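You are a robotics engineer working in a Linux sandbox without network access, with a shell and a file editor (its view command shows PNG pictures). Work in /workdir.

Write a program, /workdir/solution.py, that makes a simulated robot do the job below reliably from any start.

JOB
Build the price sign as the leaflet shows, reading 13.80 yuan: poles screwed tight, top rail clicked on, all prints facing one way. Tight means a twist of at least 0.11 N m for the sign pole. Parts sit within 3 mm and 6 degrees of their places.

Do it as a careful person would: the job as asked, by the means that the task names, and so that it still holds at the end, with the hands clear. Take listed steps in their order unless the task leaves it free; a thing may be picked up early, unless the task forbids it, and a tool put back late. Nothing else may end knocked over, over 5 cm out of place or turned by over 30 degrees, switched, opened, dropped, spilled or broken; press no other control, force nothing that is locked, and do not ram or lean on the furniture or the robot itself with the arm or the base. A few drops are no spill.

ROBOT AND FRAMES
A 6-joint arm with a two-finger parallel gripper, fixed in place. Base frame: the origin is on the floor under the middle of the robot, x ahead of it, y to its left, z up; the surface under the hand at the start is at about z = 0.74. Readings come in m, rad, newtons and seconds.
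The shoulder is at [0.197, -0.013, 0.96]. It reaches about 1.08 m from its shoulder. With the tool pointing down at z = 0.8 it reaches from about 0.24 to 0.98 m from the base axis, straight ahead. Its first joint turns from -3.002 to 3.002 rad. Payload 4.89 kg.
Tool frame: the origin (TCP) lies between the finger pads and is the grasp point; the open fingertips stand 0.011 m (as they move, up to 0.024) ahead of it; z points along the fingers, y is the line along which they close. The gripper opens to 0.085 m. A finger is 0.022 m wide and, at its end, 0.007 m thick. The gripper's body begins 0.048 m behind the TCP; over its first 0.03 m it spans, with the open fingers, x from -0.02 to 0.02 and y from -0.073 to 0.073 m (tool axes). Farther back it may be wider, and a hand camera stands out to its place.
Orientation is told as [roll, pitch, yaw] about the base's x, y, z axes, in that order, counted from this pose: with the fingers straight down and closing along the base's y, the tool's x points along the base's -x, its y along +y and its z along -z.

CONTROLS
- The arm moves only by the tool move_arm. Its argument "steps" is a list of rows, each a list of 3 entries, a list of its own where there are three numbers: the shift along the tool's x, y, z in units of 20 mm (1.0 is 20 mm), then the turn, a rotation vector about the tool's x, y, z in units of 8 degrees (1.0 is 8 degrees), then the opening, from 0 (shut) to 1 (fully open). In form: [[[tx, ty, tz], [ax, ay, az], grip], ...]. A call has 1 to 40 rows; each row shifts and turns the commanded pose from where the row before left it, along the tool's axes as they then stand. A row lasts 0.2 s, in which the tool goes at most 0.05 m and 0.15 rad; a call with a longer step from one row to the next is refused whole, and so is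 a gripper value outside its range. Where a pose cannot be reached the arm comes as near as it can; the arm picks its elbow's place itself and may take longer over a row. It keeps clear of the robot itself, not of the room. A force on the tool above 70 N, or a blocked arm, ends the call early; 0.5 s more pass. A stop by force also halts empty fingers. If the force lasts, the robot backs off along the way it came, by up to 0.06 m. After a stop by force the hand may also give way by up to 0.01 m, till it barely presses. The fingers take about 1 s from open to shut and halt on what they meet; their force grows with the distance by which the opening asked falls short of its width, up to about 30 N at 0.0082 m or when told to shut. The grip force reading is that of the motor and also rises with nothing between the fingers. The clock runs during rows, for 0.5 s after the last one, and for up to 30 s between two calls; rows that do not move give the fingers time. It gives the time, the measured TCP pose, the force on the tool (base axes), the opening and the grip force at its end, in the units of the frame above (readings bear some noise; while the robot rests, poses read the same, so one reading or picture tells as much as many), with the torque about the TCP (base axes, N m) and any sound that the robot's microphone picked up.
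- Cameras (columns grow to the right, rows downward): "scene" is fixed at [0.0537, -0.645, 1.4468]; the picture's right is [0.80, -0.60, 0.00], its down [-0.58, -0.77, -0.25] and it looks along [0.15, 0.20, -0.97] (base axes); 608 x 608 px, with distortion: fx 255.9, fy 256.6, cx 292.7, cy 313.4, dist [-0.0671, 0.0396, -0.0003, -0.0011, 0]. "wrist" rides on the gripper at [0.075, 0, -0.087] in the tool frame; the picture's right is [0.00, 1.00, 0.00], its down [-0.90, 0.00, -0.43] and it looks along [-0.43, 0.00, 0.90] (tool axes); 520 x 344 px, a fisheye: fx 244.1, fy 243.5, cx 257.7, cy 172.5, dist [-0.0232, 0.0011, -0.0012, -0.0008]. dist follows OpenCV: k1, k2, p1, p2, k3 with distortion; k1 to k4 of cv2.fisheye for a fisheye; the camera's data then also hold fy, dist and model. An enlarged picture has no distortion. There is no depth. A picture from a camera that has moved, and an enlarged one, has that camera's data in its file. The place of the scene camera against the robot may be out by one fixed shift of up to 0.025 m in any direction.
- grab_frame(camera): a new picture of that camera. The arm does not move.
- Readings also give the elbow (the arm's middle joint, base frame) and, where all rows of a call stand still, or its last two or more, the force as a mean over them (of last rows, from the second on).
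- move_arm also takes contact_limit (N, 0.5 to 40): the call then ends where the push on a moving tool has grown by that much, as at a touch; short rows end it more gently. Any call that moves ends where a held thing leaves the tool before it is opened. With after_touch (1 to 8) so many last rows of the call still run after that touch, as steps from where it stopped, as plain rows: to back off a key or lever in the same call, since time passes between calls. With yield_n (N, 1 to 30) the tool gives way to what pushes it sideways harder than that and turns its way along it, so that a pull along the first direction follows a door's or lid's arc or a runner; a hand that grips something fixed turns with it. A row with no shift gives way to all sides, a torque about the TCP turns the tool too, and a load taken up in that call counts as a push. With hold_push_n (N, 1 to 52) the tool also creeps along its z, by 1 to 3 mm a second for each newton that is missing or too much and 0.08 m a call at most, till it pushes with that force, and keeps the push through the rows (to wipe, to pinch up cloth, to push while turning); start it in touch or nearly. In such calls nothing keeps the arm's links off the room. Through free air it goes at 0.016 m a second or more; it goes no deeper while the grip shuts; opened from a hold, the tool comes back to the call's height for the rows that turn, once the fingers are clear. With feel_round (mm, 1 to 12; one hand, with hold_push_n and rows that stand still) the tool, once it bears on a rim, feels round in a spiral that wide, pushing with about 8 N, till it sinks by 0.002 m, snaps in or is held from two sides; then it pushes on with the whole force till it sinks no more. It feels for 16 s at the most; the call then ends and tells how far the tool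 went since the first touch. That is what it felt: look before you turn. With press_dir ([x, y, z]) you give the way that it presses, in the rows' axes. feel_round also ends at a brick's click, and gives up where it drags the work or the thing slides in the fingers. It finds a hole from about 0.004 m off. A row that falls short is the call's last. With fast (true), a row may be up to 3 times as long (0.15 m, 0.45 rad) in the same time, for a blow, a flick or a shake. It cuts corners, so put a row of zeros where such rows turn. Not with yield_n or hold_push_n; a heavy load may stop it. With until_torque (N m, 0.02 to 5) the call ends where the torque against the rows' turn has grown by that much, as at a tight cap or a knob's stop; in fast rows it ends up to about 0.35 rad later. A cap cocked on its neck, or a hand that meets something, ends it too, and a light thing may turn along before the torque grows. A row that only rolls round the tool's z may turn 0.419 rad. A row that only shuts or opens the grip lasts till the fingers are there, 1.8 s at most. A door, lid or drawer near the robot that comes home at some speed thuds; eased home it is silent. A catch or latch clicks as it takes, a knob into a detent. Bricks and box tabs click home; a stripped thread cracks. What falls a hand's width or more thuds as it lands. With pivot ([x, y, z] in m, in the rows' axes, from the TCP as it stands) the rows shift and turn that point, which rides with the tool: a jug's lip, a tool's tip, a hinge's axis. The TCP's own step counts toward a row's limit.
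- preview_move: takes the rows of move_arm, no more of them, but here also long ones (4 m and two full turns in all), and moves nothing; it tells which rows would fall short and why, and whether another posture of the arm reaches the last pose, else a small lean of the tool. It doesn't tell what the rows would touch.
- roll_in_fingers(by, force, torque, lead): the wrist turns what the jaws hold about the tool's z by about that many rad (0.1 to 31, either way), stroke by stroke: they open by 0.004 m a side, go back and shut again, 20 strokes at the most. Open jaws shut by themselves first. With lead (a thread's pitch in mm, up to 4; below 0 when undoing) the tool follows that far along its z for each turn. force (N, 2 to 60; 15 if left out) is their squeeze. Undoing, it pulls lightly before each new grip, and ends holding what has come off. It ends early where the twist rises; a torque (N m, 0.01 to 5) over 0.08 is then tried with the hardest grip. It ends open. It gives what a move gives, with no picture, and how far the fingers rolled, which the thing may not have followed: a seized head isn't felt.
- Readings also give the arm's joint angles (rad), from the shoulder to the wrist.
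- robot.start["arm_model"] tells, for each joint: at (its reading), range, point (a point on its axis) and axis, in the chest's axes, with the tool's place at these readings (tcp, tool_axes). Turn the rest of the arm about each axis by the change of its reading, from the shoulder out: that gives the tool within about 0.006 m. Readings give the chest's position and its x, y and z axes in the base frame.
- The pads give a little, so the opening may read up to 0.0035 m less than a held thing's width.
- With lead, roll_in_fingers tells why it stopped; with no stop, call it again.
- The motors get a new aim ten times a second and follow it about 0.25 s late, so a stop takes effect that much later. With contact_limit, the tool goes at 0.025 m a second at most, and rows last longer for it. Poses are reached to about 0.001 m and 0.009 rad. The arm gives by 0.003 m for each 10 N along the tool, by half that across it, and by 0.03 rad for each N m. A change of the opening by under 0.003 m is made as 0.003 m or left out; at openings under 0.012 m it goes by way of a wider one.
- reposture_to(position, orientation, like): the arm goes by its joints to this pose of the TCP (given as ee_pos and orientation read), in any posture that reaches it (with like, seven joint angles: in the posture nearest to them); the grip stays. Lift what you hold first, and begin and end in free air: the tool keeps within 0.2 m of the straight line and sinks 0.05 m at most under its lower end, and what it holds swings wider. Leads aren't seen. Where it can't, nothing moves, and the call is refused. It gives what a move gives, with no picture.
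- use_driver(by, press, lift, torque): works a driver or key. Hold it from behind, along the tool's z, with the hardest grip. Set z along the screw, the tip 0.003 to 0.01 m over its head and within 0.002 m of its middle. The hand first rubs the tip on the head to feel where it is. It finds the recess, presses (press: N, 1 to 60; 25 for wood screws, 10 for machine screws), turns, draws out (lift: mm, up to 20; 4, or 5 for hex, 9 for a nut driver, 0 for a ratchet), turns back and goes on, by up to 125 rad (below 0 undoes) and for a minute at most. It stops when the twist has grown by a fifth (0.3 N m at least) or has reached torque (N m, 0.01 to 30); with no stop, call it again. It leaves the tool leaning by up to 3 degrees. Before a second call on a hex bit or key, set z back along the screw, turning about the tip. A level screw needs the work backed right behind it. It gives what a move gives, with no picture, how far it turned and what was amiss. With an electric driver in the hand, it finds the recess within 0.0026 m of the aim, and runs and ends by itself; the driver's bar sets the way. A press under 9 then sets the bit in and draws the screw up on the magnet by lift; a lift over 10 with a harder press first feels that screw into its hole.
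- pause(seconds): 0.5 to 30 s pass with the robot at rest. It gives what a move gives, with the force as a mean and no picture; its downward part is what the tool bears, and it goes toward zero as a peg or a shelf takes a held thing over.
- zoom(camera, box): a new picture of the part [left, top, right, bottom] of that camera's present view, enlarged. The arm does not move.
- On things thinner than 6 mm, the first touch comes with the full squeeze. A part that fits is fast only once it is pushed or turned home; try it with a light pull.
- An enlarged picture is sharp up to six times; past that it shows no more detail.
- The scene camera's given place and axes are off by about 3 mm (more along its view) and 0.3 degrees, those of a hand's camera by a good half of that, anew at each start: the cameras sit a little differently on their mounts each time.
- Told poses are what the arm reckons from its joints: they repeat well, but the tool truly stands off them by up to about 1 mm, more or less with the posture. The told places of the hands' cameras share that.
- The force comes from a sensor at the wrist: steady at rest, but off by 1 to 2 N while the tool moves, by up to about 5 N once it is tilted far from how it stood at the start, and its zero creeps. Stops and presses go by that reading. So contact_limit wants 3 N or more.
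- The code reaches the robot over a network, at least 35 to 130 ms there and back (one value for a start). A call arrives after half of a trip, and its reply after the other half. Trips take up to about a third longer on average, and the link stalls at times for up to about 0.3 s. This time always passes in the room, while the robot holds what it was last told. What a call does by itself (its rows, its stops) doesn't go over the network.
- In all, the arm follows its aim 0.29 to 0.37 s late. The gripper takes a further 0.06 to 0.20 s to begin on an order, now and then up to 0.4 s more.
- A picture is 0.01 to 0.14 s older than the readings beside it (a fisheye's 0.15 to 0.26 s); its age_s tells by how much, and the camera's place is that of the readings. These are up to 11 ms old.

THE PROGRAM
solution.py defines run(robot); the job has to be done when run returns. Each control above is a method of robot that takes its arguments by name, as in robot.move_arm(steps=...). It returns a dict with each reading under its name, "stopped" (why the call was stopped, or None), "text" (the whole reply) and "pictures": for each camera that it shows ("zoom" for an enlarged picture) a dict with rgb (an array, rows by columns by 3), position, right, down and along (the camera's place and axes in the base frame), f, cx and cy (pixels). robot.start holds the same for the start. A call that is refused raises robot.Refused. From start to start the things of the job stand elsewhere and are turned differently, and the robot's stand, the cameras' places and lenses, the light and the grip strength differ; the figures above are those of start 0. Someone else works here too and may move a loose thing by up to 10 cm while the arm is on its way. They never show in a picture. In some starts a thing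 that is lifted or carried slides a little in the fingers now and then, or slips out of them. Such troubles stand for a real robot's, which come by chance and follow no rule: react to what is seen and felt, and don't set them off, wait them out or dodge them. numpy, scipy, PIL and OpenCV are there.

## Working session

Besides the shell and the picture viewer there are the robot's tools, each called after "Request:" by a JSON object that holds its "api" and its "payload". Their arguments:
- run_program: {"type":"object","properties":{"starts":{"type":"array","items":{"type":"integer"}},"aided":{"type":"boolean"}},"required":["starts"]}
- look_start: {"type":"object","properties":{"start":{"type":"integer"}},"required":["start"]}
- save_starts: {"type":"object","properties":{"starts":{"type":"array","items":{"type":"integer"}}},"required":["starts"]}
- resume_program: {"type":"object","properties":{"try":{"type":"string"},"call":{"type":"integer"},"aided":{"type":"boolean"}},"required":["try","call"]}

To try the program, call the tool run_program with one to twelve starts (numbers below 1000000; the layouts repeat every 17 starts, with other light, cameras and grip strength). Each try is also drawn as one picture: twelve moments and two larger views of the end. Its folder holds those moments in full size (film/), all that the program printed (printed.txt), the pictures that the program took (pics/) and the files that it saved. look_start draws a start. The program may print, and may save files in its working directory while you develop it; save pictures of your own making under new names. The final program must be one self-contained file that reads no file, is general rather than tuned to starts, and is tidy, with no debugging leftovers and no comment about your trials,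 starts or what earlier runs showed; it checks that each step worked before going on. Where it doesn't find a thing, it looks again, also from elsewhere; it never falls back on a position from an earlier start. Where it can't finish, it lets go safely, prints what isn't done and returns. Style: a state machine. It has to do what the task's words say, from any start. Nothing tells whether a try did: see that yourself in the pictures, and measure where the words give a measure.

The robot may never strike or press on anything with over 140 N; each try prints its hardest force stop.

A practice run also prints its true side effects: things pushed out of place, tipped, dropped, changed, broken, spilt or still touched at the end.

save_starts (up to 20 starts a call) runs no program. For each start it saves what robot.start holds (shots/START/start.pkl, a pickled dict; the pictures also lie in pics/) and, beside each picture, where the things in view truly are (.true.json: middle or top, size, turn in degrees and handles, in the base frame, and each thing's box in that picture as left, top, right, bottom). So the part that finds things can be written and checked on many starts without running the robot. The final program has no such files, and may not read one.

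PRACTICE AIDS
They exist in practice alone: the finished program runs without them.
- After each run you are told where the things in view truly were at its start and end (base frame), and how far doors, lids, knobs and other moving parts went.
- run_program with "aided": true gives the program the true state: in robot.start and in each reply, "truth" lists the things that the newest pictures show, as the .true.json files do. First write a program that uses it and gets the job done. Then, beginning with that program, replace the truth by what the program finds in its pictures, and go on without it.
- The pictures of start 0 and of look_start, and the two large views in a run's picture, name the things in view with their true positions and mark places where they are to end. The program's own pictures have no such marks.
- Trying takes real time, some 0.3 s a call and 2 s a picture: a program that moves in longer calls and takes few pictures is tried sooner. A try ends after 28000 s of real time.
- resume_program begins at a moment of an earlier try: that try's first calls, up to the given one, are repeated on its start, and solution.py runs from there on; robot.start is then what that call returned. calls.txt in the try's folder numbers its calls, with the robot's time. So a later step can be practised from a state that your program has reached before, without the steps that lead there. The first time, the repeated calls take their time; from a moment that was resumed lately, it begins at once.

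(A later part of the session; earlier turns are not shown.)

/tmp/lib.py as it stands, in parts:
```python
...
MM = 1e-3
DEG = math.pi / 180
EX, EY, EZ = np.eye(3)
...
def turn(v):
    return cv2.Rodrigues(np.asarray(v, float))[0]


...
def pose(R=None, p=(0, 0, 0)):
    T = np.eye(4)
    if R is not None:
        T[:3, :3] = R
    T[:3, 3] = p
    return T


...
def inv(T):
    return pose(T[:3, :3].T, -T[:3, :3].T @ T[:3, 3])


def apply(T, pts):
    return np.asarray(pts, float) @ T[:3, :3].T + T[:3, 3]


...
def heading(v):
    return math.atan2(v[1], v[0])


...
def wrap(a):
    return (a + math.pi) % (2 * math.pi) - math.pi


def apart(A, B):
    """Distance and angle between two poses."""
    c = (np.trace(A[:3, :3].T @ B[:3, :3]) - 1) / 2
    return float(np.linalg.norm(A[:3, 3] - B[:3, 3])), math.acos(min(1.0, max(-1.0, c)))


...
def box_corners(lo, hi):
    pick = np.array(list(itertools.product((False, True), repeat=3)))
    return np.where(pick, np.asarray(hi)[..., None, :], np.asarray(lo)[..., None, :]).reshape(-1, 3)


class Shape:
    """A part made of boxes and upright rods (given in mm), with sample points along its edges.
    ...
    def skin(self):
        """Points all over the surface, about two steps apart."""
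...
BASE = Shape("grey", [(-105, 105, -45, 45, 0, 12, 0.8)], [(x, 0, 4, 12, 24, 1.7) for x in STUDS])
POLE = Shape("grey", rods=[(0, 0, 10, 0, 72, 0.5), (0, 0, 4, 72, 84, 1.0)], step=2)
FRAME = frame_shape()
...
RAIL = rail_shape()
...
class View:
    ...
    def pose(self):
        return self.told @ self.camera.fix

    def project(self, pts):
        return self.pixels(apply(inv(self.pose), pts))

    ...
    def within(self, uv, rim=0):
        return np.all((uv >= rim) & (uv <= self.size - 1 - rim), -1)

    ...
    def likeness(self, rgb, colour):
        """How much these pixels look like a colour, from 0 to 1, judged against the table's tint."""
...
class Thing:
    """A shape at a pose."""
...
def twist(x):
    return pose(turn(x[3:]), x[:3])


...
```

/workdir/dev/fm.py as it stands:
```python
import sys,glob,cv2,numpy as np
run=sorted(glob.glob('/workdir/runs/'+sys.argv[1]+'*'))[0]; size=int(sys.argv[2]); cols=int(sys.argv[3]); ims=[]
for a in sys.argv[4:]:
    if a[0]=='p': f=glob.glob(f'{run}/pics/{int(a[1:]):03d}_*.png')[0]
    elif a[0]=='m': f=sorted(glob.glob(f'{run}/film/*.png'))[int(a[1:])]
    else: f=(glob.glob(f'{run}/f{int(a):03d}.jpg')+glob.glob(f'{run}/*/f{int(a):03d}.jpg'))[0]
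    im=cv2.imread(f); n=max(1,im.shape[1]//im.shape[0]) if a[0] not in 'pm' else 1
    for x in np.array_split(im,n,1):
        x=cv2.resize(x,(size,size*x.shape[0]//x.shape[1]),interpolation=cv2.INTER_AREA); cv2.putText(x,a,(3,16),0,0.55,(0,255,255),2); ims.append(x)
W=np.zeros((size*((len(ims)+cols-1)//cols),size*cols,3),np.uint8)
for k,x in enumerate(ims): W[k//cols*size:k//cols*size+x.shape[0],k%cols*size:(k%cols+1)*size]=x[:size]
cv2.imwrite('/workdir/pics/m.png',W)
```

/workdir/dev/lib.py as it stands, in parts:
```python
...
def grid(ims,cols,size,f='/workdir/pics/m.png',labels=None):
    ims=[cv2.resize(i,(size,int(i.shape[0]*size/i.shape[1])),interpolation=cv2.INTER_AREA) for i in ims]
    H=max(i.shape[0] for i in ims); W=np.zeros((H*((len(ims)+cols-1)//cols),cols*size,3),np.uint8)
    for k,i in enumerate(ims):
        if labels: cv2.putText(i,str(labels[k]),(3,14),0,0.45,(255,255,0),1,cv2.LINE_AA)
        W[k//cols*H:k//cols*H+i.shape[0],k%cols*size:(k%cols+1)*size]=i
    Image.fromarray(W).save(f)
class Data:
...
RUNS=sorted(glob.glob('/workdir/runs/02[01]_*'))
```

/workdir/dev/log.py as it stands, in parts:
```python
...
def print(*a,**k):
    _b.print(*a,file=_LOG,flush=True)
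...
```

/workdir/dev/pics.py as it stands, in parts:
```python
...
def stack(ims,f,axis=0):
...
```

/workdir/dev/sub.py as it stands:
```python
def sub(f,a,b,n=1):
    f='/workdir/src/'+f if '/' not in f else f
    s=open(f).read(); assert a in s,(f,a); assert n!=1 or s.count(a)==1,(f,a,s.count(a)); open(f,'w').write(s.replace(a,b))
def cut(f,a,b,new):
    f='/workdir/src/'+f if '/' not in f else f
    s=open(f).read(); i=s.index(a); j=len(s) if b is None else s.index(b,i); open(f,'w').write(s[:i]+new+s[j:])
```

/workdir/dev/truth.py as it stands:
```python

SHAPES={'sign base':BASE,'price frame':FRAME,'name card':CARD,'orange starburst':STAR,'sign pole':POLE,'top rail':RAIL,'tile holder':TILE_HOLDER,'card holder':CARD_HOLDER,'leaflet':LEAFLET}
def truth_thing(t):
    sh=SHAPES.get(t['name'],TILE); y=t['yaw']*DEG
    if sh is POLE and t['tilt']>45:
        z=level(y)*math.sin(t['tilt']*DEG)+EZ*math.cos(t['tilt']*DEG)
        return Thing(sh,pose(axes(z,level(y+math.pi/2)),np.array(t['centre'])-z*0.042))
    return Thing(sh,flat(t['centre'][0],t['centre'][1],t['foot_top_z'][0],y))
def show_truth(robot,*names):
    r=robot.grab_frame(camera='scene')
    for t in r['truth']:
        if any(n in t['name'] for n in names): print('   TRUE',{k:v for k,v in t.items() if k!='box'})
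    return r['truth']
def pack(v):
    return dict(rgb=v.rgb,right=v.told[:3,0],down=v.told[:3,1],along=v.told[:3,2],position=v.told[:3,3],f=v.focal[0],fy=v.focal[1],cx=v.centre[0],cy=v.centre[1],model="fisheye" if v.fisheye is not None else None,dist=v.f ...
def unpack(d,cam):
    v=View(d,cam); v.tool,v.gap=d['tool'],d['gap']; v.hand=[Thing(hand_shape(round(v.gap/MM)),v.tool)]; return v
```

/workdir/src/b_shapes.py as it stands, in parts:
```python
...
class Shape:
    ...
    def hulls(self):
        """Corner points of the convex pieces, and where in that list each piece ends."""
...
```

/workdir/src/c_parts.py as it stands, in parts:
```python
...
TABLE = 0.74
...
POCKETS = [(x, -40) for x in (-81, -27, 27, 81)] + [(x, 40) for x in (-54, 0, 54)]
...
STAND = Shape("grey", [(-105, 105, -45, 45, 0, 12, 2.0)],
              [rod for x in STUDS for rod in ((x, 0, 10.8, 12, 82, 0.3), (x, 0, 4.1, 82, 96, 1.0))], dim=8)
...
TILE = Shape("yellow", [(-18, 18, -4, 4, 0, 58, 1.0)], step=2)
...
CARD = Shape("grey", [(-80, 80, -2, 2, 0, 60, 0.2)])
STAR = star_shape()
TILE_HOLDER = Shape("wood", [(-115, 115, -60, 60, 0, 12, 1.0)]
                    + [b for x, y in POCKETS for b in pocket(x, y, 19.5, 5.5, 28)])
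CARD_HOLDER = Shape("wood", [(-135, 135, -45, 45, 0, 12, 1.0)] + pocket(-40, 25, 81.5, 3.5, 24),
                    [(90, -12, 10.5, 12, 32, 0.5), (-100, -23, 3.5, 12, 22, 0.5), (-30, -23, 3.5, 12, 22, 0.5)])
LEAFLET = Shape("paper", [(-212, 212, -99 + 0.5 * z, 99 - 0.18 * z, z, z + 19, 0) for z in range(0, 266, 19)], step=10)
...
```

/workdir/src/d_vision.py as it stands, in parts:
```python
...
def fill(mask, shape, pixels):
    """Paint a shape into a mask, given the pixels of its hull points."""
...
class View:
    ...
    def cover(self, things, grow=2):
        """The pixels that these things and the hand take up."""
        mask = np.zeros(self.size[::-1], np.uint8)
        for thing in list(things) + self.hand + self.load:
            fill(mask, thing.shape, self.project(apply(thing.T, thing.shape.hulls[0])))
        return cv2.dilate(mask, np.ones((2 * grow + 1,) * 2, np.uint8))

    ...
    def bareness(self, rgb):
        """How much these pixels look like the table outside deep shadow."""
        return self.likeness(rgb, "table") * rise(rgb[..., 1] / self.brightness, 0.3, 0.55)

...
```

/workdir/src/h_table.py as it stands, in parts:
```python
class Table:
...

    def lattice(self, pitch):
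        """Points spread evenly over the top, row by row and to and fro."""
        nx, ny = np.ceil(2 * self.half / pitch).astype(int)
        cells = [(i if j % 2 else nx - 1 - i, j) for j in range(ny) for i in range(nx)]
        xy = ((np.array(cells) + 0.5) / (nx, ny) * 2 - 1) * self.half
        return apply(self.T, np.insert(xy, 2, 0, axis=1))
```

Request:
{"api": "run_program", "payload": {"starts": [0], "aided": true}}

```text
start 0: the program ran to its end; ended at 621 s after 256 calls; force stops 0; side effects: none; picture: runs/028_start0/film.png
truly, at the start (base frame, m): sign base middle [0.225, -0.522, 0.752], turned -162.0 degrees; price frame middle [-0.05, -0.689, 0.782], turned 57.0 degrees; yuan tile middle [0.485, -0.478, 0.781], turned -135.0 degrees; number one tile middle [0.599, -0.477, 0.781], turned -135.0 degrees; number three tile middle [0.598, -0.363, 0.781], turned -135.0 degrees; number eight tile middle [0.637, -0.438, 0.781], turned -135.0 degrees; number zero tile middle [0.523, -0.44, 0.781], turned -135.0 degrees; name card middle [0.108, -0.737, 0.782], turned -140.0 degrees; orange starburst middle [-0.015, -0.792, 0.795], turned -140.0 degrees; sign pole middle [0.116, -0.877, 0.751], turned 57.0 degrees; sign pole middle [0.294, -0.703, 0.751], turned 79.0 degrees; top rail middle [0.124, -0.803, 0.755], turned -135.0 degrees
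truly, at the end (base frame, m): sign base middle [0.225, -0.522, 0.752], turned -162.0 degrees; price frame middle [0.225, -0.522, 0.864], turned -162.0 degrees; yuan tile middle [0.307, -0.495, 0.867], turned -162.0 degrees; number one tile middle [0.268, -0.507, 0.867], turned -161.0 degrees; number three tile middle [0.595, -0.372, 0.786], turned -137.0 degrees; number eight tile middle [0.637, -0.438, 0.781], turned -135.0 degrees; number zero tile middle [0.523, -0.44, 0.781], turned -135.0 degrees; name card middle [0.108, -0.737, 0.782], turned -140.0 degrees; orange starburst middle [-0.015, -0.792, 0.795], turned -140.0 degrees; sign pole middle [0.292, -0.501, 0.794], turned -86.0 degrees; top rail middle [0.124, -0.803, 0.755], turned -135.0 degrees; number seven tile middle [0.56, -0.402, 0.782], turned -135.0 degrees; tile holder middle [0.57, -0.449, 0.754], turned -135.0 degrees; number five tile middle [0.561, -0.514, 0.781], turned -133.0 degrees
```

```bash
cd /workdir; cat > dev/lg2 <<'E'
#!/bin/bash
/workdir/dev/lg $1 ${2:-200} | grep -v "fit [0-9]* True" | grep -v "contact_limit': [47]" | grep -v -E "^ \[|PLAN|roll_in"
E
chmod +x dev/lg2; dev/lg2 028_start0 190
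```

```text
['sign base', 'price frame', 'yuan tile', 'number one tile', 'number three tile', 'number eight tile', 'number zero tile', 'name card', 'orange starburst', 'sign pole0.12', 'sign pole0.29', 
cal 0.9242424242424242 [-0.8801  0.3005  0.9847  2.1731 -0.5487 -1.708 ]
=== STEP 0 call 29
measure sign base [0.99 1.  ] 305 [-0.1525  0.1712 -1.0945 -2.144   4.2407  0.4606]
measure sign pole0.12 [0.96 0.92] 201 [ -1.756   -1.1652  -0.1931 -12.2231  21.1343   0.1766]
before grip sign pole0.12 [0.93] 97 [-0.3194  0.5976 -0.5329  5.8841  1.8     0.0019] aim [-0.0339  0.2645 -0.2891 -1.3084 -0.5989 -0.905 ]
in hand [0.84] 57 [-0.119   0.0548 -0.6608 -0.4294  7.1284 -0.4718] aim [-0.1438 -0.0446 -0.089  -0.4188 -1.2998  1.573 ]
in hand [0.97] 68 [ 0.3328  0.1026 -0.5089 -2.286   4.4993 -4.7426] aim [ 0.1745 -0.4325  0.0473  1.087   0.9588 -1.4328]
receiver [1.] 26 [ 0.0058  0.7208 -0.2155  1.4793 -0.7263 -0.2135]
lowered to 6.134661763784077 [-3.1 -3.  -0.1]
   TRUE {'name': 'sign pole', 'centre': [0.292, -0.501, 0.799], 'size': [0.022, 0.022, 0.084], 'yaw': -90.0, 'tilt': 0, 'foot_top_z': [0.757, 0.841]}
   TRUE {'name': 'sign pole', 'centre': [0.294, -0.703, 0.751], 'size': [0.022, 0.022, 0.084], 'yaw': 79.0, 'tilt': 90, 'foot_top_z': [0.74, 0.762]}
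   TRUE {'name': 'sign base', 'centre': [0.225, -0.522, 0.752], 'size': [0.21, 0.09, 0.024], 'yaw': -162.0, 'tilt': 0, 'foot_top_z': [0.74, 0.764]}
   TRUE {'name': 'sign pole', 'centre': [0.292, -0.501, 0.794], 'size': [0.022, 0.022, 0.084], 'yaw': -86.0, 'tilt': 0, 'foot_top_z': [0.752, 0.836]}
   TRUE {'name': 'sign pole', 'centre': [0.294, -0.703, 0.751], 'size': [0.022, 0.022, 0.084], 'yaw': 79.0, 'tilt': 90, 'foot_top_z': [0.74, 0.762]}
=== STEP 1 call 74
measure sign base [1.   0.98] 291 [ 0.0789 -0.8704 -0.2982  1.3144 -1.0437  1.4452]
measure sign pole0.29 [0.88 0.91] 188 [-1.1288  0.2036 -0.1731 -3.8909 -7.6139 -0.0399]
before grip sign pole0.29 [0.86] 88 [ 0.0861 -0.3328 -0.6557  0.0503  1.5571  0.0006] aim [-0.0314  0.0092 -0.0492 -0.8023 -0.8102 -0.7377]
in hand [0.9] 55 [-0.2777  0.0565 -1.0585 -1.5655 12.3397 -2.1674] aim [-0.3068  0.0955 -0.0174 -0.7972 -1.3217 -0.8341]
in hand [0.97] 59 [ 0.167  -0.0546 -0.2557  1.1747  1.9131  1.5544] aim [-0.3477  0.2641 -0.1288  0.7434  0.6978  0.63  ]
receiver [1.] 65 [-0.2071  0.174  -0.0467 -0.5288  0.7307 -2.4415]
lowered to 6.129981044073918 [-3.3 -3.7  0.2]
   TRUE {'name': 'sign pole', 'centre': [0.292, -0.501, 0.794], 'size': [0.022, 0.022, 0.084], 'yaw': -86.0, 'tilt': 0, 'foot_top_z': [0.752, 0.836]}
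   TRUE {'name': 'sign pole', 'centre': [0.158, -0.544, 0.799], 'size': [0.022, 0.022, 0.084], 'yaw': -72.0, 'tilt': 0, 'foot_top_z': [0.757, 0.841]}
   TRUE {'name': 'sign base', 'centre': [0.225, -0.522, 0.752], 'size': [0.21, 0.09, 0.024], 'yaw': -162.0, 'tilt': 0, 'foot_top_z': [0.74, 0.764]}
   TRUE {'name': 'sign pole', 'centre': [0.292, -0.501, 0.794], 'size': [0.022, 0.022, 0.084], 'yaw': -86.0, 'tilt': 0, 'foot_top_z': [0.752, 0.836]}
   TRUE {'name': 'sign pole', 'centre': [0.158, -0.544, 0.794], 'size': [0.022, 0.022, 0.084], 'yaw': -69.0, 'tilt': 0, 'foot_top_z': [0.752, 0.836]}
=== STEP 2 call 119
measure sign base [0.98 0.97] 278 [ 0.126  -0.2618  0.1302 -1.3416 -2.7419  0.0567]
measure price frame [0.98 0.99] 568 [ 0.0583  0.4343 -1.0544  0.5768  1.8533 -5.7724]
before grip price frame [1.] 181 [-0.4196  0.1838  0.2037 -2.0618 -2.8844  0.5   ] aim [-0.137  -0.0089 -0.2542 -0.2419 -1.605  -1.7814]
in hand [1.] 80 [ 0.0115  0.1446  0.096   1.5911  7.1979 -3.5458] aim [-0.0994  0.1716 -0.1682  0.4076  0.6404  1.8654]
in hand [0.96] 77 [ 0.1135  0.0165  0.3343 -2.1395 -0.2091 -0.1217] aim [ 0.0136  0.3871  0.27   -1.0367 -0.318  -0.5415]
receiver [0.89] 153 [ 0.3568  0.1328  0.6564  1.5985  0.9503 -2.6239]
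lowered to 0.2596579801066312 [-0.6 -0.7 -0.5]
   TRUE {'name': 'price frame', 'centre': [0.225, -0.523, 0.864], 'size': [0.244, 0.028, 0.084], 'yaw': -162.0, 'tilt': 0, 'foot_top_z': [0.822, 0.907]}
=== STEP 3 call 156
measure price frame [0.99 0.83] 584 [ 0.1864  0.138  -0.7676  0.5041 -0.2415  2.3583]
measure yuan tile [0.7  0.75] 80 [ 0.2421  0.3521 -0.1345 -0.1785 -4.4365  9.8541]
before grip yuan tile [0.79] 69 [ 0.196  -0.1504  0.1241 -0.8823  1.547  -2.3763] aim [-0.0459 -0.0871 -0.1939 -1.0974 -0.2411 -0.3721]
in hand [1.] 74 [ 0.5621  0.558  -0.3388  3.7666  0.8648  3.1501] aim [-0.0296 -0.141  -0.019   1.9983 -1.3354 -1.4338]
in hand [0.95] 61 [ 0.379  -0.0104 -0.6356 -0.4508  4.5948 -0.3132] aim [ 0.014  -0.176   0.2085 -1.2082  0.0984  0.3813]
receiver [1.] 67 [-0.1961  0.6136  0.5657 -0.3623  0.3561 -0.5982]
lowered to 40.007909577283506 [-0.1 -0.6  0.3]
  [191] move_arm {'steps': 5, 'hold_push_n': 8, 'press_dir': [0.003942418190049139, -0.0038367595220112306, 0.9999848681931067], 'feel_round': 3} t: 531.7; ee_pos: [0.3068, -0.4943, 0.9054];
felt 1.9990843707032857 [-0.5748 -1.5358  1.999  -1.8448 -1.0672 11.1652]
   TRUE {'name': 'yuan tile', 'centre': [0.307, -0.495, 0.867], 'size': [0.036, 0.009, 0.058], 'yaw': -162.0, 'tilt': 0, 'foot_top_z': [0.838, 0.896]}
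=== STEP 4 call 194
measure price frame [0.88 0.98] 491 [ 0.0939 -0.7154  0.304  -2.1584 -1.0006  9.6289]
measure number one tile [0.82 0.99] 134 [ 0.109  -0.7712  0.2822 -4.6484  0.1876 12.7849]
before grip number one tile [0.67] 57 [-0.6281  0.4663  0.0915  5.3447  0.3194 -2.2801] aim [ 0.088  -0.0466  0.0575 -1.2631  0.6127 -0.2078]
in hand [0.96] 71 [ 0.0784  0.4109 -0.2371  2.8603 -8.571   2.529 ] aim [-0.0909  0.1179  0.0401  1.1229  0.3101 -1.1488]
in hand [1.] 74 [ 0.4118 -0.0921 -0.3096 -5.5488 -2.1556 -0.3218] aim [ 0.1964 -0.15    0.0261  0.4772 -1.0763  0.6214]
receiver [0.84] 95 [ 0.0025  0.0969  0.1271  1.3054  0.4745 -2.4658]
lowered to 1.9350398013944226 [-0.3 -0.7  0.6]
   TRUE {'name': 'number one tile', 'centre': [0.268, -0.507, 0.867], 'size': [0.036, 0.009, 0.058], 'yaw': -161.0, 'tilt': 0, 'foot_top_z': [0.838, 0.896]}
=== STEP 5 call 231
measure price frame [0.95 0.97] 436 [ 0.077  -0.3831  0.0066  3.2495 -1.6585  0.2931]
measure number three tile [0.93 0.71] 94 [-0.1787  0.5995 -0.7304  3.6959 -5.4577 11.0616]
before grip number three tile [0.64] 55 [-0.5762 -0.0416  0.1477 -2.3545  0.4178  1.8834] aim [-0.1988  0.0342  0.1697  0.5314  0.1993 -1.383 ]
TROUBLE the part slipped out of the fingers
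```

```bash
cd /workdir; tail -6 runs/028_start0/log.txt | cut -c1-330; ls -l --time-style=full-iso runs/028_start0/ | awk '{print $7,$9}' | sed -n '2,4p;$p'; ls runs/028_start0/film; python3 dev/fm.py 028_start0 600 3 m-3 m-2 m-1
```

```text
      fit 33 True
  [253] move_arm {'steps': 1} t: 615.4; ee_pos: [0.5998, -0.3625, 0.8497]; ft_force: [0.2, -0.9, 0.4]; finger_gap: 0.0255; grasp_force: 0.0
  [254] move_arm {'steps': 6, 'contact_limit': 7} t: 617.3; ee_pos: [0.5995, -0.3627, 0.8195]; ft_force: [-0.1, -0.5, 0.6]; finger_gap: 0.0255; grasp_force: 0.1
  [255] move_arm {'steps': 2} t: 619.1; ee_pos: [0.5995, -0.3626, 0.8195]; ft_force: [0.3, -0.2, 0.8]; finger_gap: 0.0088; grasp_force: 30.3
  [256] move_arm {'steps': 5} t: 621.0; ee_pos: [0.5993, -0.3626, 0.8542]; ft_force: [0.0, -1.2, -0.4]; finger_gap: 0.0; grasp_force: 23.9; stopped in row 5: the held thing left the tool;cp is now the measured one
TROUBLE the part slipped out of the fingers
00:00:00.000000000 calls.txt
05:11:11.630815354 ck_119.pkl
05:12:13.814812562 ck_156.pkl
05:03:19.507724457 solution.py
00_0s.png
01_17s.png
02_42s.png
03_59s.png
04_88s.png
05_106s.png
06_228s.png
07_272s.png
08_411s.png
09_466s.png
10_565s.png
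11_621s.png
```

View /workdir/pics/m.png

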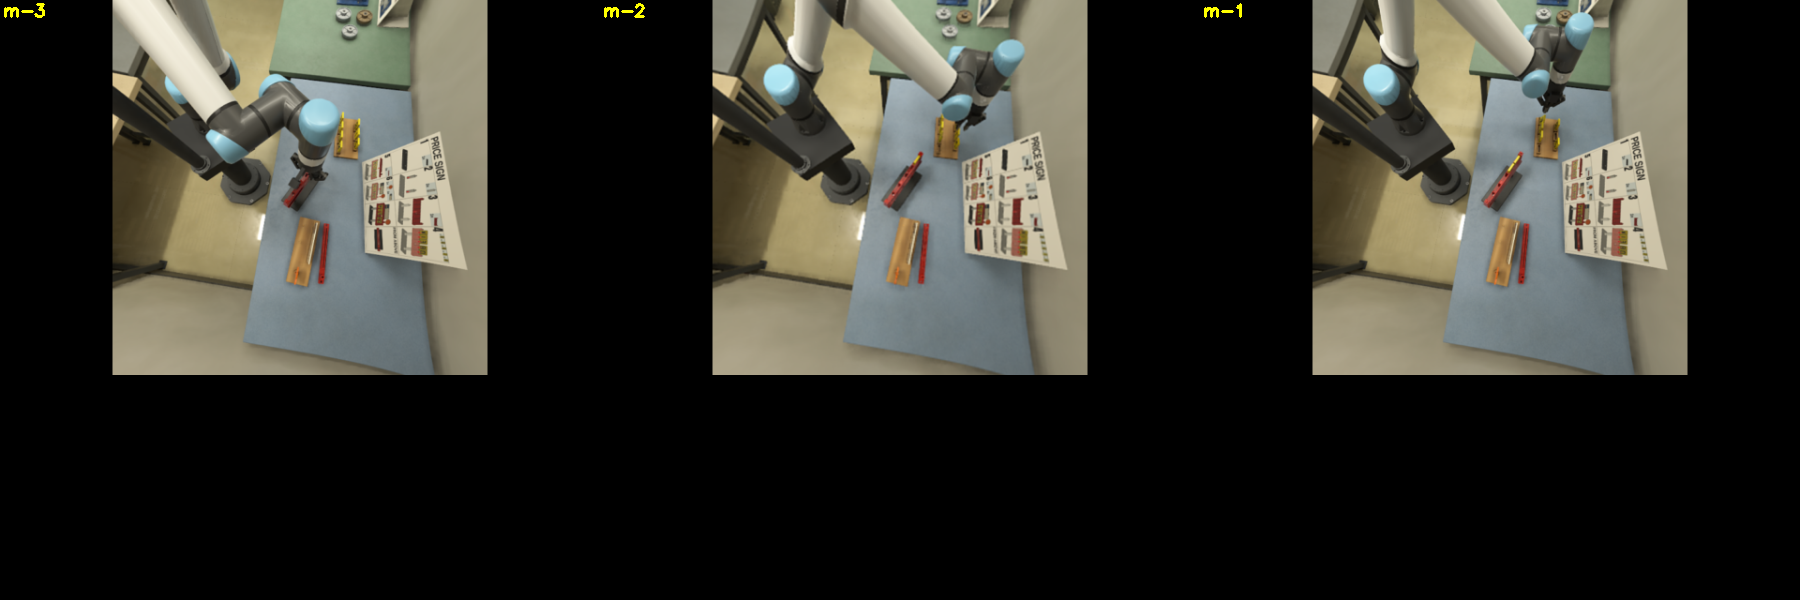

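```bash
cd /workdir && cat > dev/t_x.py <<'E'
exec(open('/workdir/dev/lib.py').read())
ims=[]
for r in (RUNS[0],RUNS[2],RUNS[6]):
    d=Data(r)
    vs=sorted(d.views[3:],key=lambda v:-sum(v.within(v.project(t.middle),30) for t in d.things.values() if t.shape in(POLE,BASE,RAIL,FRAME)))[:3]
    for v in vs:
        rgb=v.smooth; o=np.zeros(rgb.shape); o+=v.bareness(rgb)[...,None]*(0,0,90)
        for c,k in dict(red=(255,0,0),orange=(0,255,255),yellow=(255,255,0),wood=(0,130,0),grey=(200,200,200)).items(): o+=v.likeness(rgb,c)[...,None]*k
        ims+=[v.rgb.copy(),np.clip(o,0,255).astype(np.uint8)]
grid(ims,6,330)
E
python3 dev/t_x.py
```

```text
(no output)
```

View /workdir/pics/m.png

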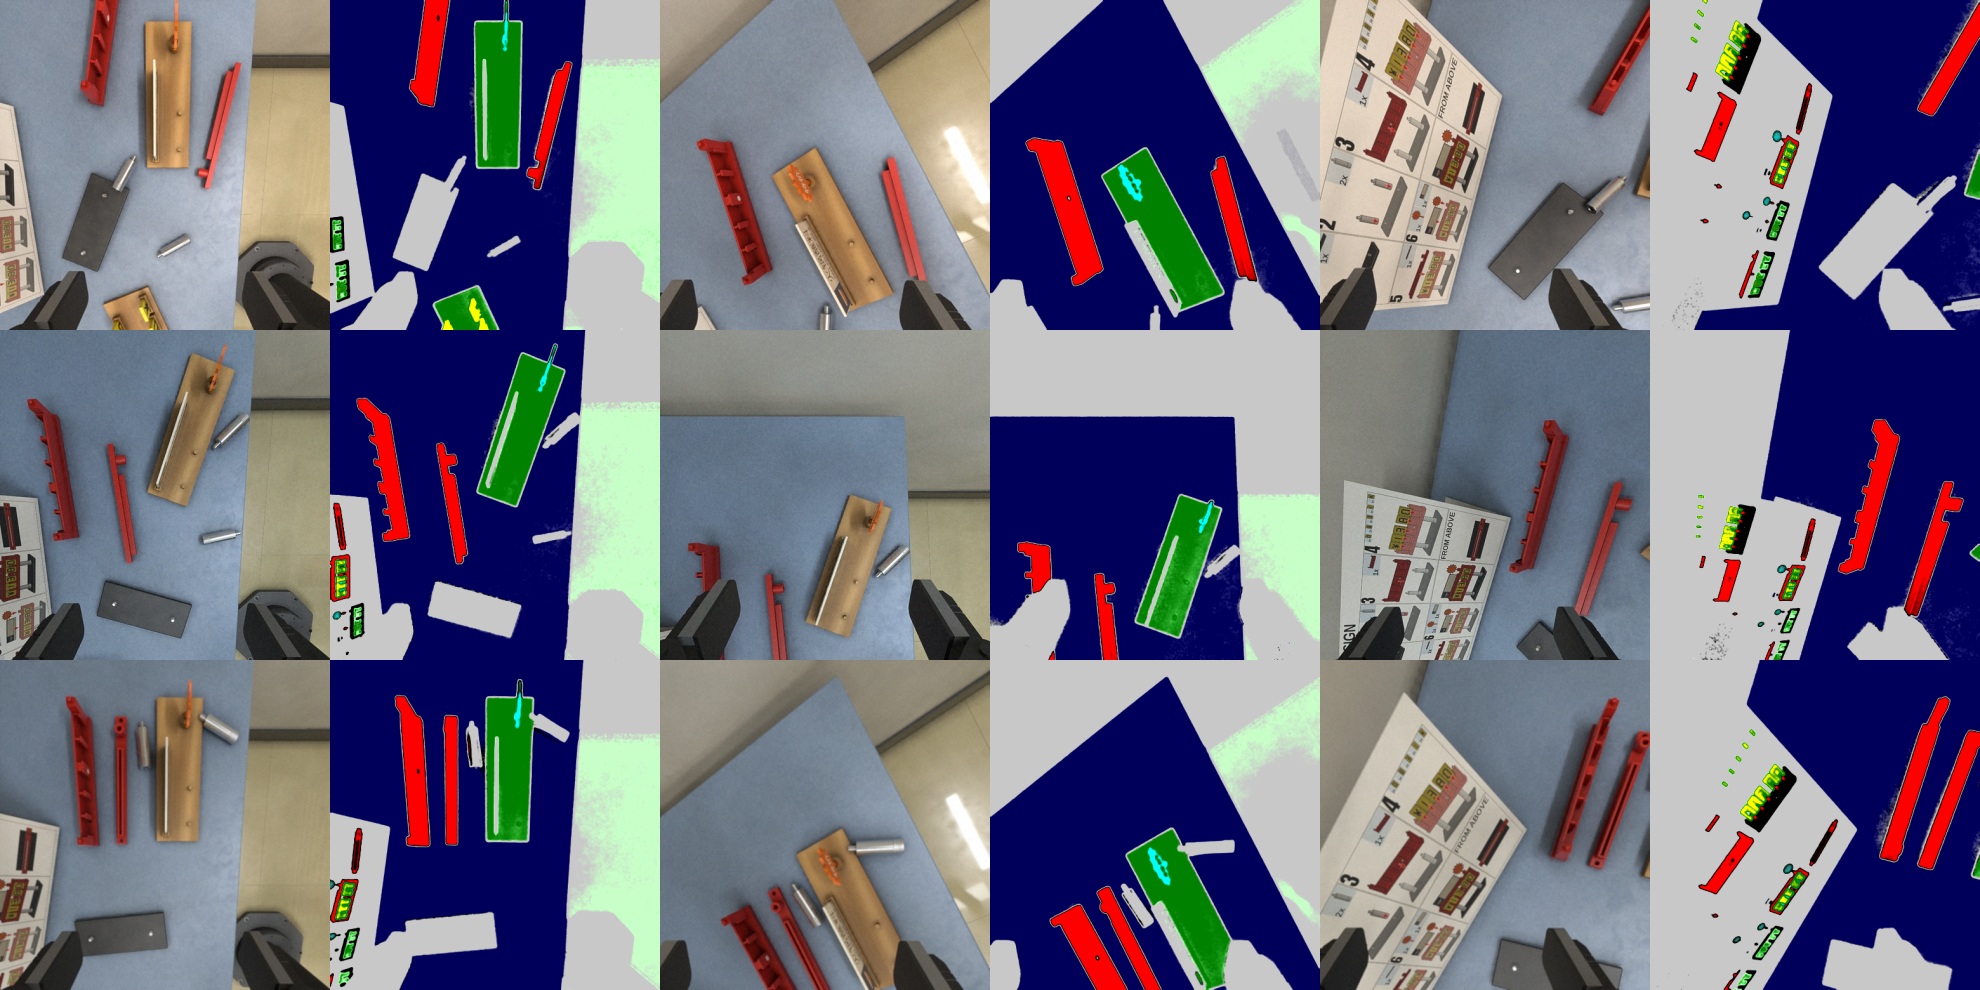

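```bash
cd /workdir && cat > src/h_zsearch.py <<'E'


# ---------------------------------------------------------------- searching

class Evidence:
    """How much each pixel of some views speaks for (up to 1) or against (down to -1) a thing of one colour."""

    def __init__(self, views, colour, others, table):
        self.views, self.maps, self.known = views, [], []
        for view in views:
            bare = view.bareness(view.smooth)
            like = 1 - bare if colour == "paper" else view.likeness(view.smooth, colour)
            if colour in ("grey", "paper", "wood"):
                like = cv2.morphologyEx(like * table.backs(view), cv2.MORPH_OPEN, np.ones((5, 5), np.uint8))
            alike = [o for o in others if colour in (o.shape.colour, "paper")]
            explained = view.cover(alike, 3) | view.cover([o for o in others if o.shape is LEAFLET], 9)
            for base in (o for o in alike if o.shape is BASE):
                top = view.cover([base], 0) > view.cover([], 0)
                if top.any():
                    explained[top & (view.smooth[..., 1] > 1.5 * np.median(view.smooth[top, 1]))] = 0
            known = (1 - view.cover([], 3)).astype(np.float32)
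            against = bare + 0.25 * (1 - like) * (1 - bare) * table.backs(view)
            self.maps.append(cv2.blur(known * (like * (1 - explained) - against), (3, 3)).astype(np.float32))
            self.known.append(known)

    def at(self, pts):
        """The mean evidence at points, over the views that show them."""
        total, count = 0, 0.3
        for view, evidence, known in zip(self.views, self.maps, self.known):
            uv = view.project(pts.reshape(len(pts), -1, 3)).astype(np.float32)
            total = total + cv2.remap(evidence, uv, None, cv2.INTER_LINEAR)
            count = count + cv2.remap(known, uv, None, cv2.INTER_LINEAR)
        return (total / count).reshape(pts.shape[:-1])

    def overlap(self, shape, T):
        """The evidence within a shape's silhouettes, and their size, both as areas."""
        pts, total, area = apply(T, shape.hulls[0]), 0.0, 1e-9
        for view, evidence, known in zip(self.views, self.maps, self.known):
            uv = view.project(pts)
            seen = uv[uv[:, 0] > -9e3]
            if len(seen):
                lo, hi = (np.clip(a, 0, view.size).astype(int) for a in (seen.min(0), seen.max(0) + 2))
                if np.all(hi > lo):
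                    mask = fill(np.zeros((hi - lo)[::-1], np.uint8), shape, uv - lo) > 0
                    pixel = np.sum((pts.mean(0) - view.pose[:3, 3]) ** 2) / view.focal[0] ** 2
                    total += pixel * evidence[lo[1]:hi[1], lo[0]:hi[0]][mask].sum()
                    area += pixel * known[lo[1]:hi[1], lo[0]:hi[0]][mask].sum()
        return total, area

    def polish(self, shape, T, loose):
        """Shift and turn a pose while its overlap grows; a loose thing may also rise and lean."""
        best = self.overlap(shape, T)[0]
        for step in np.array((1, 0.5, 0.25)) * max(4 * MM, shape.radius / 15):
            for _ in range(8):
                before = best
                for k, sign in itertools.product(range(6) if loose else (0, 1, 5), (1, -1)):
                    x = sign * step * np.eye(6)[k] / np.repeat((1, shape.radius), 3)
                    about = pose(None, apply(T, shape.middle))
                    trial = about @ twist(x) @ inv(about) @ T
                    score = self.overlap(shape, trial)[0]
                    if score > best and (not loose or apply(trial, shape.hulls[0])[:, 2].min() > TABLE - 3 * MM):
                        best, T = score, trial
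                if best == before:
                    break
        return T

    def search(self, shape, lo, hi, loose=False):
        """Likely poses of a shape between two corners, best first, each with the share of it that the evidence fills."""
        cell = max(4 * MM, shape.radius / 25)
        rim = int(2 * shape.radius / cell) + 2
        lo, hi = np.array([lo[0], lo[1], TABLE]), np.array([hi[0], hi[1], TABLE + min(2 * shape.radius, 0.27)])
        hi[2] = TABLE + 0.2 if loose else min(hi[2], TABLE + shape.high[2] + cell)
        volume = self.at(np.stack(np.meshgrid(*map(np.arange, lo, hi, [cell] * 3), indexing="ij"), -1))
        seeds = np.argwhere(volume > 0.25)
        volume = np.pad(volume, rim, constant_values=-0.3)
        strides = np.array(volume.strides) // volume.itemsize
        pts = shape.skin[np.random.default_rng(0).permutation(len(shape.skin))[:90]]
        anchor = pts[np.linalg.norm(pts - shape.middle, axis=1).argmin()]
        found = []
        for R in attitudes(shape, loose):
            height = -((shape.hulls[0] - anchor) @ R[2]).min()
            rise_by = seeds[:, 2] * cell - height
            at = seeds[(rise_by >= -cell / 2) & (loose | (rise_by < cell / 2))]
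            if len(at):
                offsets = np.round((pts - anchor) @ R.T / cell).astype(int) @ strides
                scores = volume.ravel()[((at + rim) @ strides)[:, None] + offsets].mean(1) - 0.002 * at[:, 2]
                for _ in range(2):
                    k = scores.argmax()
                    p = lo + at[k] * cell
                    p[2] = max(p[2], TABLE + height) if loose else TABLE + height
                    found.append((scores[k], pose(R, p - R @ anchor)))
                    scores[np.linalg.norm(at - at[k], axis=1) * cell < shape.radius] = -1
        found = [T for score, T in sorted(found, key=lambda f: -f[0])[:150] if score > 0]
        found = distinct(shape, sorted(found, key=lambda T: -self.overlap(shape, T)[0]), 8)
        found = sorted((self.polish(shape, T, loose) for T in found), key=lambda T: -self.overlap(shape, T)[0])
        return [(T, np.divide(*self.overlap(shape, T))) for T in distinct(shape, found, 5)]


def attitudes(shape, loose):
    """The ways in which a shape may stand, lie or, if loose, lean."""
    rolls, pitches = {POLE: (90, 0), FRAME: (0, 85, -85), RAIL: (0, 90, -90)}.get(shape, (0,)), (0,)
    if shape in (TILE, CARD, STAR):
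        rolls = (0, 90)
    if loose:
        rolls = (0, 25, 50, 70, 90, 110) if shape is POLE else (0, 30, -30, 60, -60, 90, -90)
        pitches = (0, 25, -25, 55, -55, 90, -90) if shape in (TILE, STAR) else (0,) if shape is POLE else (0, 10, -10)
    count = 60 if shape.radius > 0.07 else 24
    return [turn(EZ * k * 2 * math.pi / count) @ turn(EX * roll * DEG) @ turn(EY * pitch * DEG)
            for roll in rolls for pitch in pitches for k in range(1 if shape is POLE and roll == 0 else count)]


def distinct(shape, poses, most):
    """The first few poses that differ from each other in more than their symmetry."""
    kept = []
    for T in poses:
        if len(kept) < most and all(misplaced(shape, U, T)[0] > 0.25 * shape.radius or
                                    misplaced(shape, U, T)[1] > 20 * DEG for U in kept):
            kept.append(T)
    return kept


def lookalikes(shape, T):
    """The poses at which a shape has the same outline as at T."""
    turns = {TILE: (EX, EY, EZ), CARD: (EX, EY, EZ), STAR: (EZ,), BASE: (EZ,), STAND: (EZ,)}.get(shape, ())
    return [T] + [T @ pose(None, shape.middle) @ pose(turn(axis * math.pi)) @ pose(None, -shape.middle) for axis in turns]


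def misplaced(shape, A, B):
    """Distance and angle between two poses of a shape, as far as its outline shows them."""
    distance = float(np.linalg.norm(apply(A, shape.middle) - apply(B, shape.middle)))
    if shape is POLE:
        return distance, math.acos(min(1.0, max(-1.0, A[:3, 2] @ B[:3, 2])))
    return distance, min(apart(A, T)[1] for T in lookalikes(shape, B))
E
python3 - <<'E'
import sys; sys.path.insert(0,'/workdir/dev')
from sub import *
sub('h_table.py','''    def lattice(self''','''    def backs(self, view):
        """The pixels of a view behind which the table lies."""
        mask = np.zeros(view.size[::-1], np.uint8)
        s = np.linspace(-1, 1, 60)
        uv = view.project(apply(self.T, np.stack(np.broadcast_arrays(s * (self.half[0] - 0.012),
                                                                     s[:, None] * (self.half[1] - 0.012), 0.0), -1)))
        for quad in np.stack([uv[1:, 1:], uv[1:, :-1], uv[:-1, :-1], uv[:-1, 1:]], 2).reshape(-1, 4, 2):
            if quad.min() > -9e3:
                cv2.fillConvexPoly(mask, np.round(quad).astype(np.int32), 1)
        return mask

    def lattice(self''')
sub('c_parts.py','''CARD_HOLDER = ''','''TILE_SET = Shape("yellow", [(x - 18, x + 18, y - 4, y + 4, 28, 70, 1.0) for x, y in POCKETS], rods=[(0, 0, 0.1, 0, 1, 0)])
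CARD_HOLDER = ''')
E
cat > dev/t_find.py <<'E'
exec(open('/workdir/dev/lib.py').read())
ims=[]
for r in RUNS:
    d=Data(r); vs=d.views[3:]; tb=d.table; c=apply(tb.T,box_corners([*-tb.half,0],[*tb.half,0])); lo,hi=c.min(0),c.max(0)
    found=[]; t0=time.time(); out=[]
    for name,sh in (('leaflet',LEAFLET),('tile holder',TILE_HOLDER),('card holder',CARD_HOLDER),('price frame',FRAME),('top rail',RAIL),('sign base',BASE),('pole',POLE),('pole',POLE)):
        t1=time.time(); ev=Evidence(vs,sh.colour,found,tb); res=ev.search(sh,lo,hi)
        if not res: out.append(name+' NONE'); continue
        T=res[0][0]; th=Thing(sh,T); found.append(th)
        if sh is CARD_HOLDER:
            found+=[d.things['name card']]
        trs=[t for n,t in d.tr.items() if name in n]
        if trs:
            t=min(trs,key=lambda t:np.linalg.norm(th.middle-t['centre']))
            out.append('%s %.0fmm %.0fdeg tilt%.0f/%d f%.2f/%.2f %.1fs'%(name[-6:],np.linalg.norm((th.middle-t['centre'])[:2])*1000,wrap(heading(T[:3,0])-t['yaw']*DEG)/DEG,math.acos(T[2,2])/DEG,t['tilt'],res[0][1],res[1][1] if len(res)>1 else 0,time.time()-t1))
    print(r[-7:],' | '.join(out))
    v=max(vs,key=lambda v:sum(v.within(v.project(t.middle),30) for t in found)); v2=max(vs,key=lambda v:v.cover(found[:1]).sum())
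    for v in (v,v2):
        im=v.rgb.copy()
        for t in found:
            m=fill(np.zeros((520,520),np.uint8),t.shape,v.project(apply(t.T,t.shape.hulls[0]))); im[cv2.morphologyEx(m,cv2.MORPH_GRADIENT,np.ones((3,3)))>0]=(0,255,0)
        ims.append(im)
grid(ims,6,330)
E
time python3 dev/t_find.py
```

```text
start18 eaflet 3mm -0deg tilt0/0 f0.65/0.69 2.4s | holder 3mm 0deg tilt0/0 f0.68/0.68 2.0s | holder 2mm 180deg tilt0/0 f0.78/0.78 1.5s |  frame 2mm 0deg tilt0/0 f0.87/0.90 1.6s | p rail 2mm -1deg tilt90/90 f0.79/0.72 1.0s | n base 2mm -0deg tilt0/0 f0.86/0.00 1.8s | pole 2mm 90deg tilt90/103 f0.50/0.49 2.1s | pole 3mm 90deg tilt90/90 f0.45/0.38 1.6s
start17 eaflet 6mm 2deg tilt0/0 f0.85/0.86 2.2s | holder 0mm -180deg tilt0/0 f0.67/0.68 2.8s | holder 2mm -180deg tilt0/0 f0.66/0.66 1.5s |  frame 3mm -1deg tilt0/0 f0.76/0.79 2.5s | p rail 3mm 0deg tilt0/0 f0.79/0.78 1.1s | n base 0mm -0deg tilt0/0 f0.89/0.51 1.5s | pole 259mm -13deg tilt90/90 f0.73/0.72 3.4s | pole 294mm -129deg tilt90/90 f0.69/0.69 3.4s
start20 eaflet 4mm 0deg tilt0/0 f0.67/0.76 2.4s | holder 1mm 179deg tilt0/0 f0.73/0.73 1.9s | holder 1mm 179deg tilt0/0 f0.82/0.82 1.2s |  frame 0mm 0deg tilt0/0 f0.85/0.61 1.4s | p rail 1mm -0deg tilt90/90 f0.82/0.74 0.9s | n base 2mm -1deg tilt0/0 f0.86/0.00 1.5s | pole 2mm 87deg tilt90/90 f0.63/0.62 1.7s | pole 492mm 170deg tilt90/90 f0.34/0.32 1.8s
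start22 eaflet 5mm 0deg tilt0/0 f0.71/0.82 2.3s | holder 0mm -180deg tilt0/0 f0.72/0.72 2.0s | holder 2mm 180deg tilt0/0 f0.80/0.80 1.5s |  frame 1mm 0deg tilt0/0 f0.85/0.85 1.4s | p rail 1mm 0deg tilt90/90 f0.62/0.57 0.9s | n base 1mm -0deg tilt0/0 f0.83/0.11 1.2s | pole 331mm 70deg tilt90/90 f0.48/0.47 1.6s | pole 6mm 177deg tilt90/90 f0.65/0.35 1.6s
start24 eaflet 3mm -0deg tilt0/0 f0.80/0.84 2.1s | holder 587mm 167deg tilt0/0 f0.44/0.44 1.8s | holder 588mm -178deg tilt0/0 f0.60/0.59 1.4s |  frame 2mm 0deg tilt0/0 f0.82/0.84 1.4s | p rail 3mm 0deg tilt90/90 f0.82/0.73 0.8s | n base 3mm -0deg tilt0/0 f0.85/0.00 1.5s | pole 3mm 90deg tilt90/90 f0.35/0.31 1.5s | pole 261mm -178deg tilt90/90 f0.03/0.03 1.6s
start26 eaflet 4mm 0deg tilt0/0 f0.73/0.74 2.3s | holder 1mm -180deg tilt0/0 f0.64/0.64 2.2s | holder 1mm 0deg tilt0/0 f0.77/0.77 1.1s |  frame 0mm 0deg tilt0/0 f0.89/0.90 1.5s | p rail 1mm -0deg tilt90/90 f0.82/0.74 0.9s | n base 1mm 1deg tilt0/0 f0.87/0.00 1.7s | pole 0mm 92deg tilt90/90 f0.45/0.42 1.8s | pole 1mm 89deg tilt90/90 f0.48/0.42 1.9s
start27 eaflet 8mm 1deg tilt0/0 f0.78/0.85 2.2s | holder 4mm -180deg tilt0/0 f0.71/0.71 1.8s | holder 3mm 179deg tilt0/0 f0.76/0.76 1.3s |  frame 3mm -1deg tilt0/0 f0.87/0.89 1.3s | p rail 3mm 0deg tilt0/0 f0.85/0.85 0.7s | n base 3mm 0deg tilt0/0 f0.85/0.00 1.5s | pole 4mm -166deg tilt90/85 f0.70/0.65 1.6s | pole 3mm 2deg tilt90/90 f0.68/0.62 1.4s
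start30 eaflet 3mm -0deg tilt0/0 f0.70/0.78 1.8s | holder 5mm -180deg tilt0/0 f0.71/0.71 1.4s | holder 7mm 179deg tilt0/0 f0.75/0.75 1.0s |  frame 5mm 0deg tilt0/0 f0.84/0.71 1.0s | p rail 5mm 0deg tilt0/0 f0.78/0.77 0.6s | n base 5mm -180deg tilt0/0 f0.84/0.00 1.2s | pole 3mm 85deg tilt90/90 f0.59/0.51 1.3s | pole 4mm 90deg tilt90/90 f0.53/0.50 1.3s
start32 eaflet 6mm -0deg tilt0/0 f0.71/0.75 2.7s | holder 1mm -180deg tilt0/0 f0.70/0.70 1.8s | holder 2mm -180deg tilt0/0 f0.78/0.79 1.1s |  frame 3mm 0deg tilt0/0 f0.82/0.63 1.3s | p rail 4mm 0deg tilt90/90 f0.69/0.64 0.9s | n base 1mm 179deg tilt0/0 f0.84/0.00 1.5s | pole 2mm 90deg tilt90/90 f0.61/0.54 1.9s | pole 1mm 178deg tilt90/90 f0.75/0.67 1.8s
real	2m3.924s
user	2m2.881s
sys	0m3.969s
```

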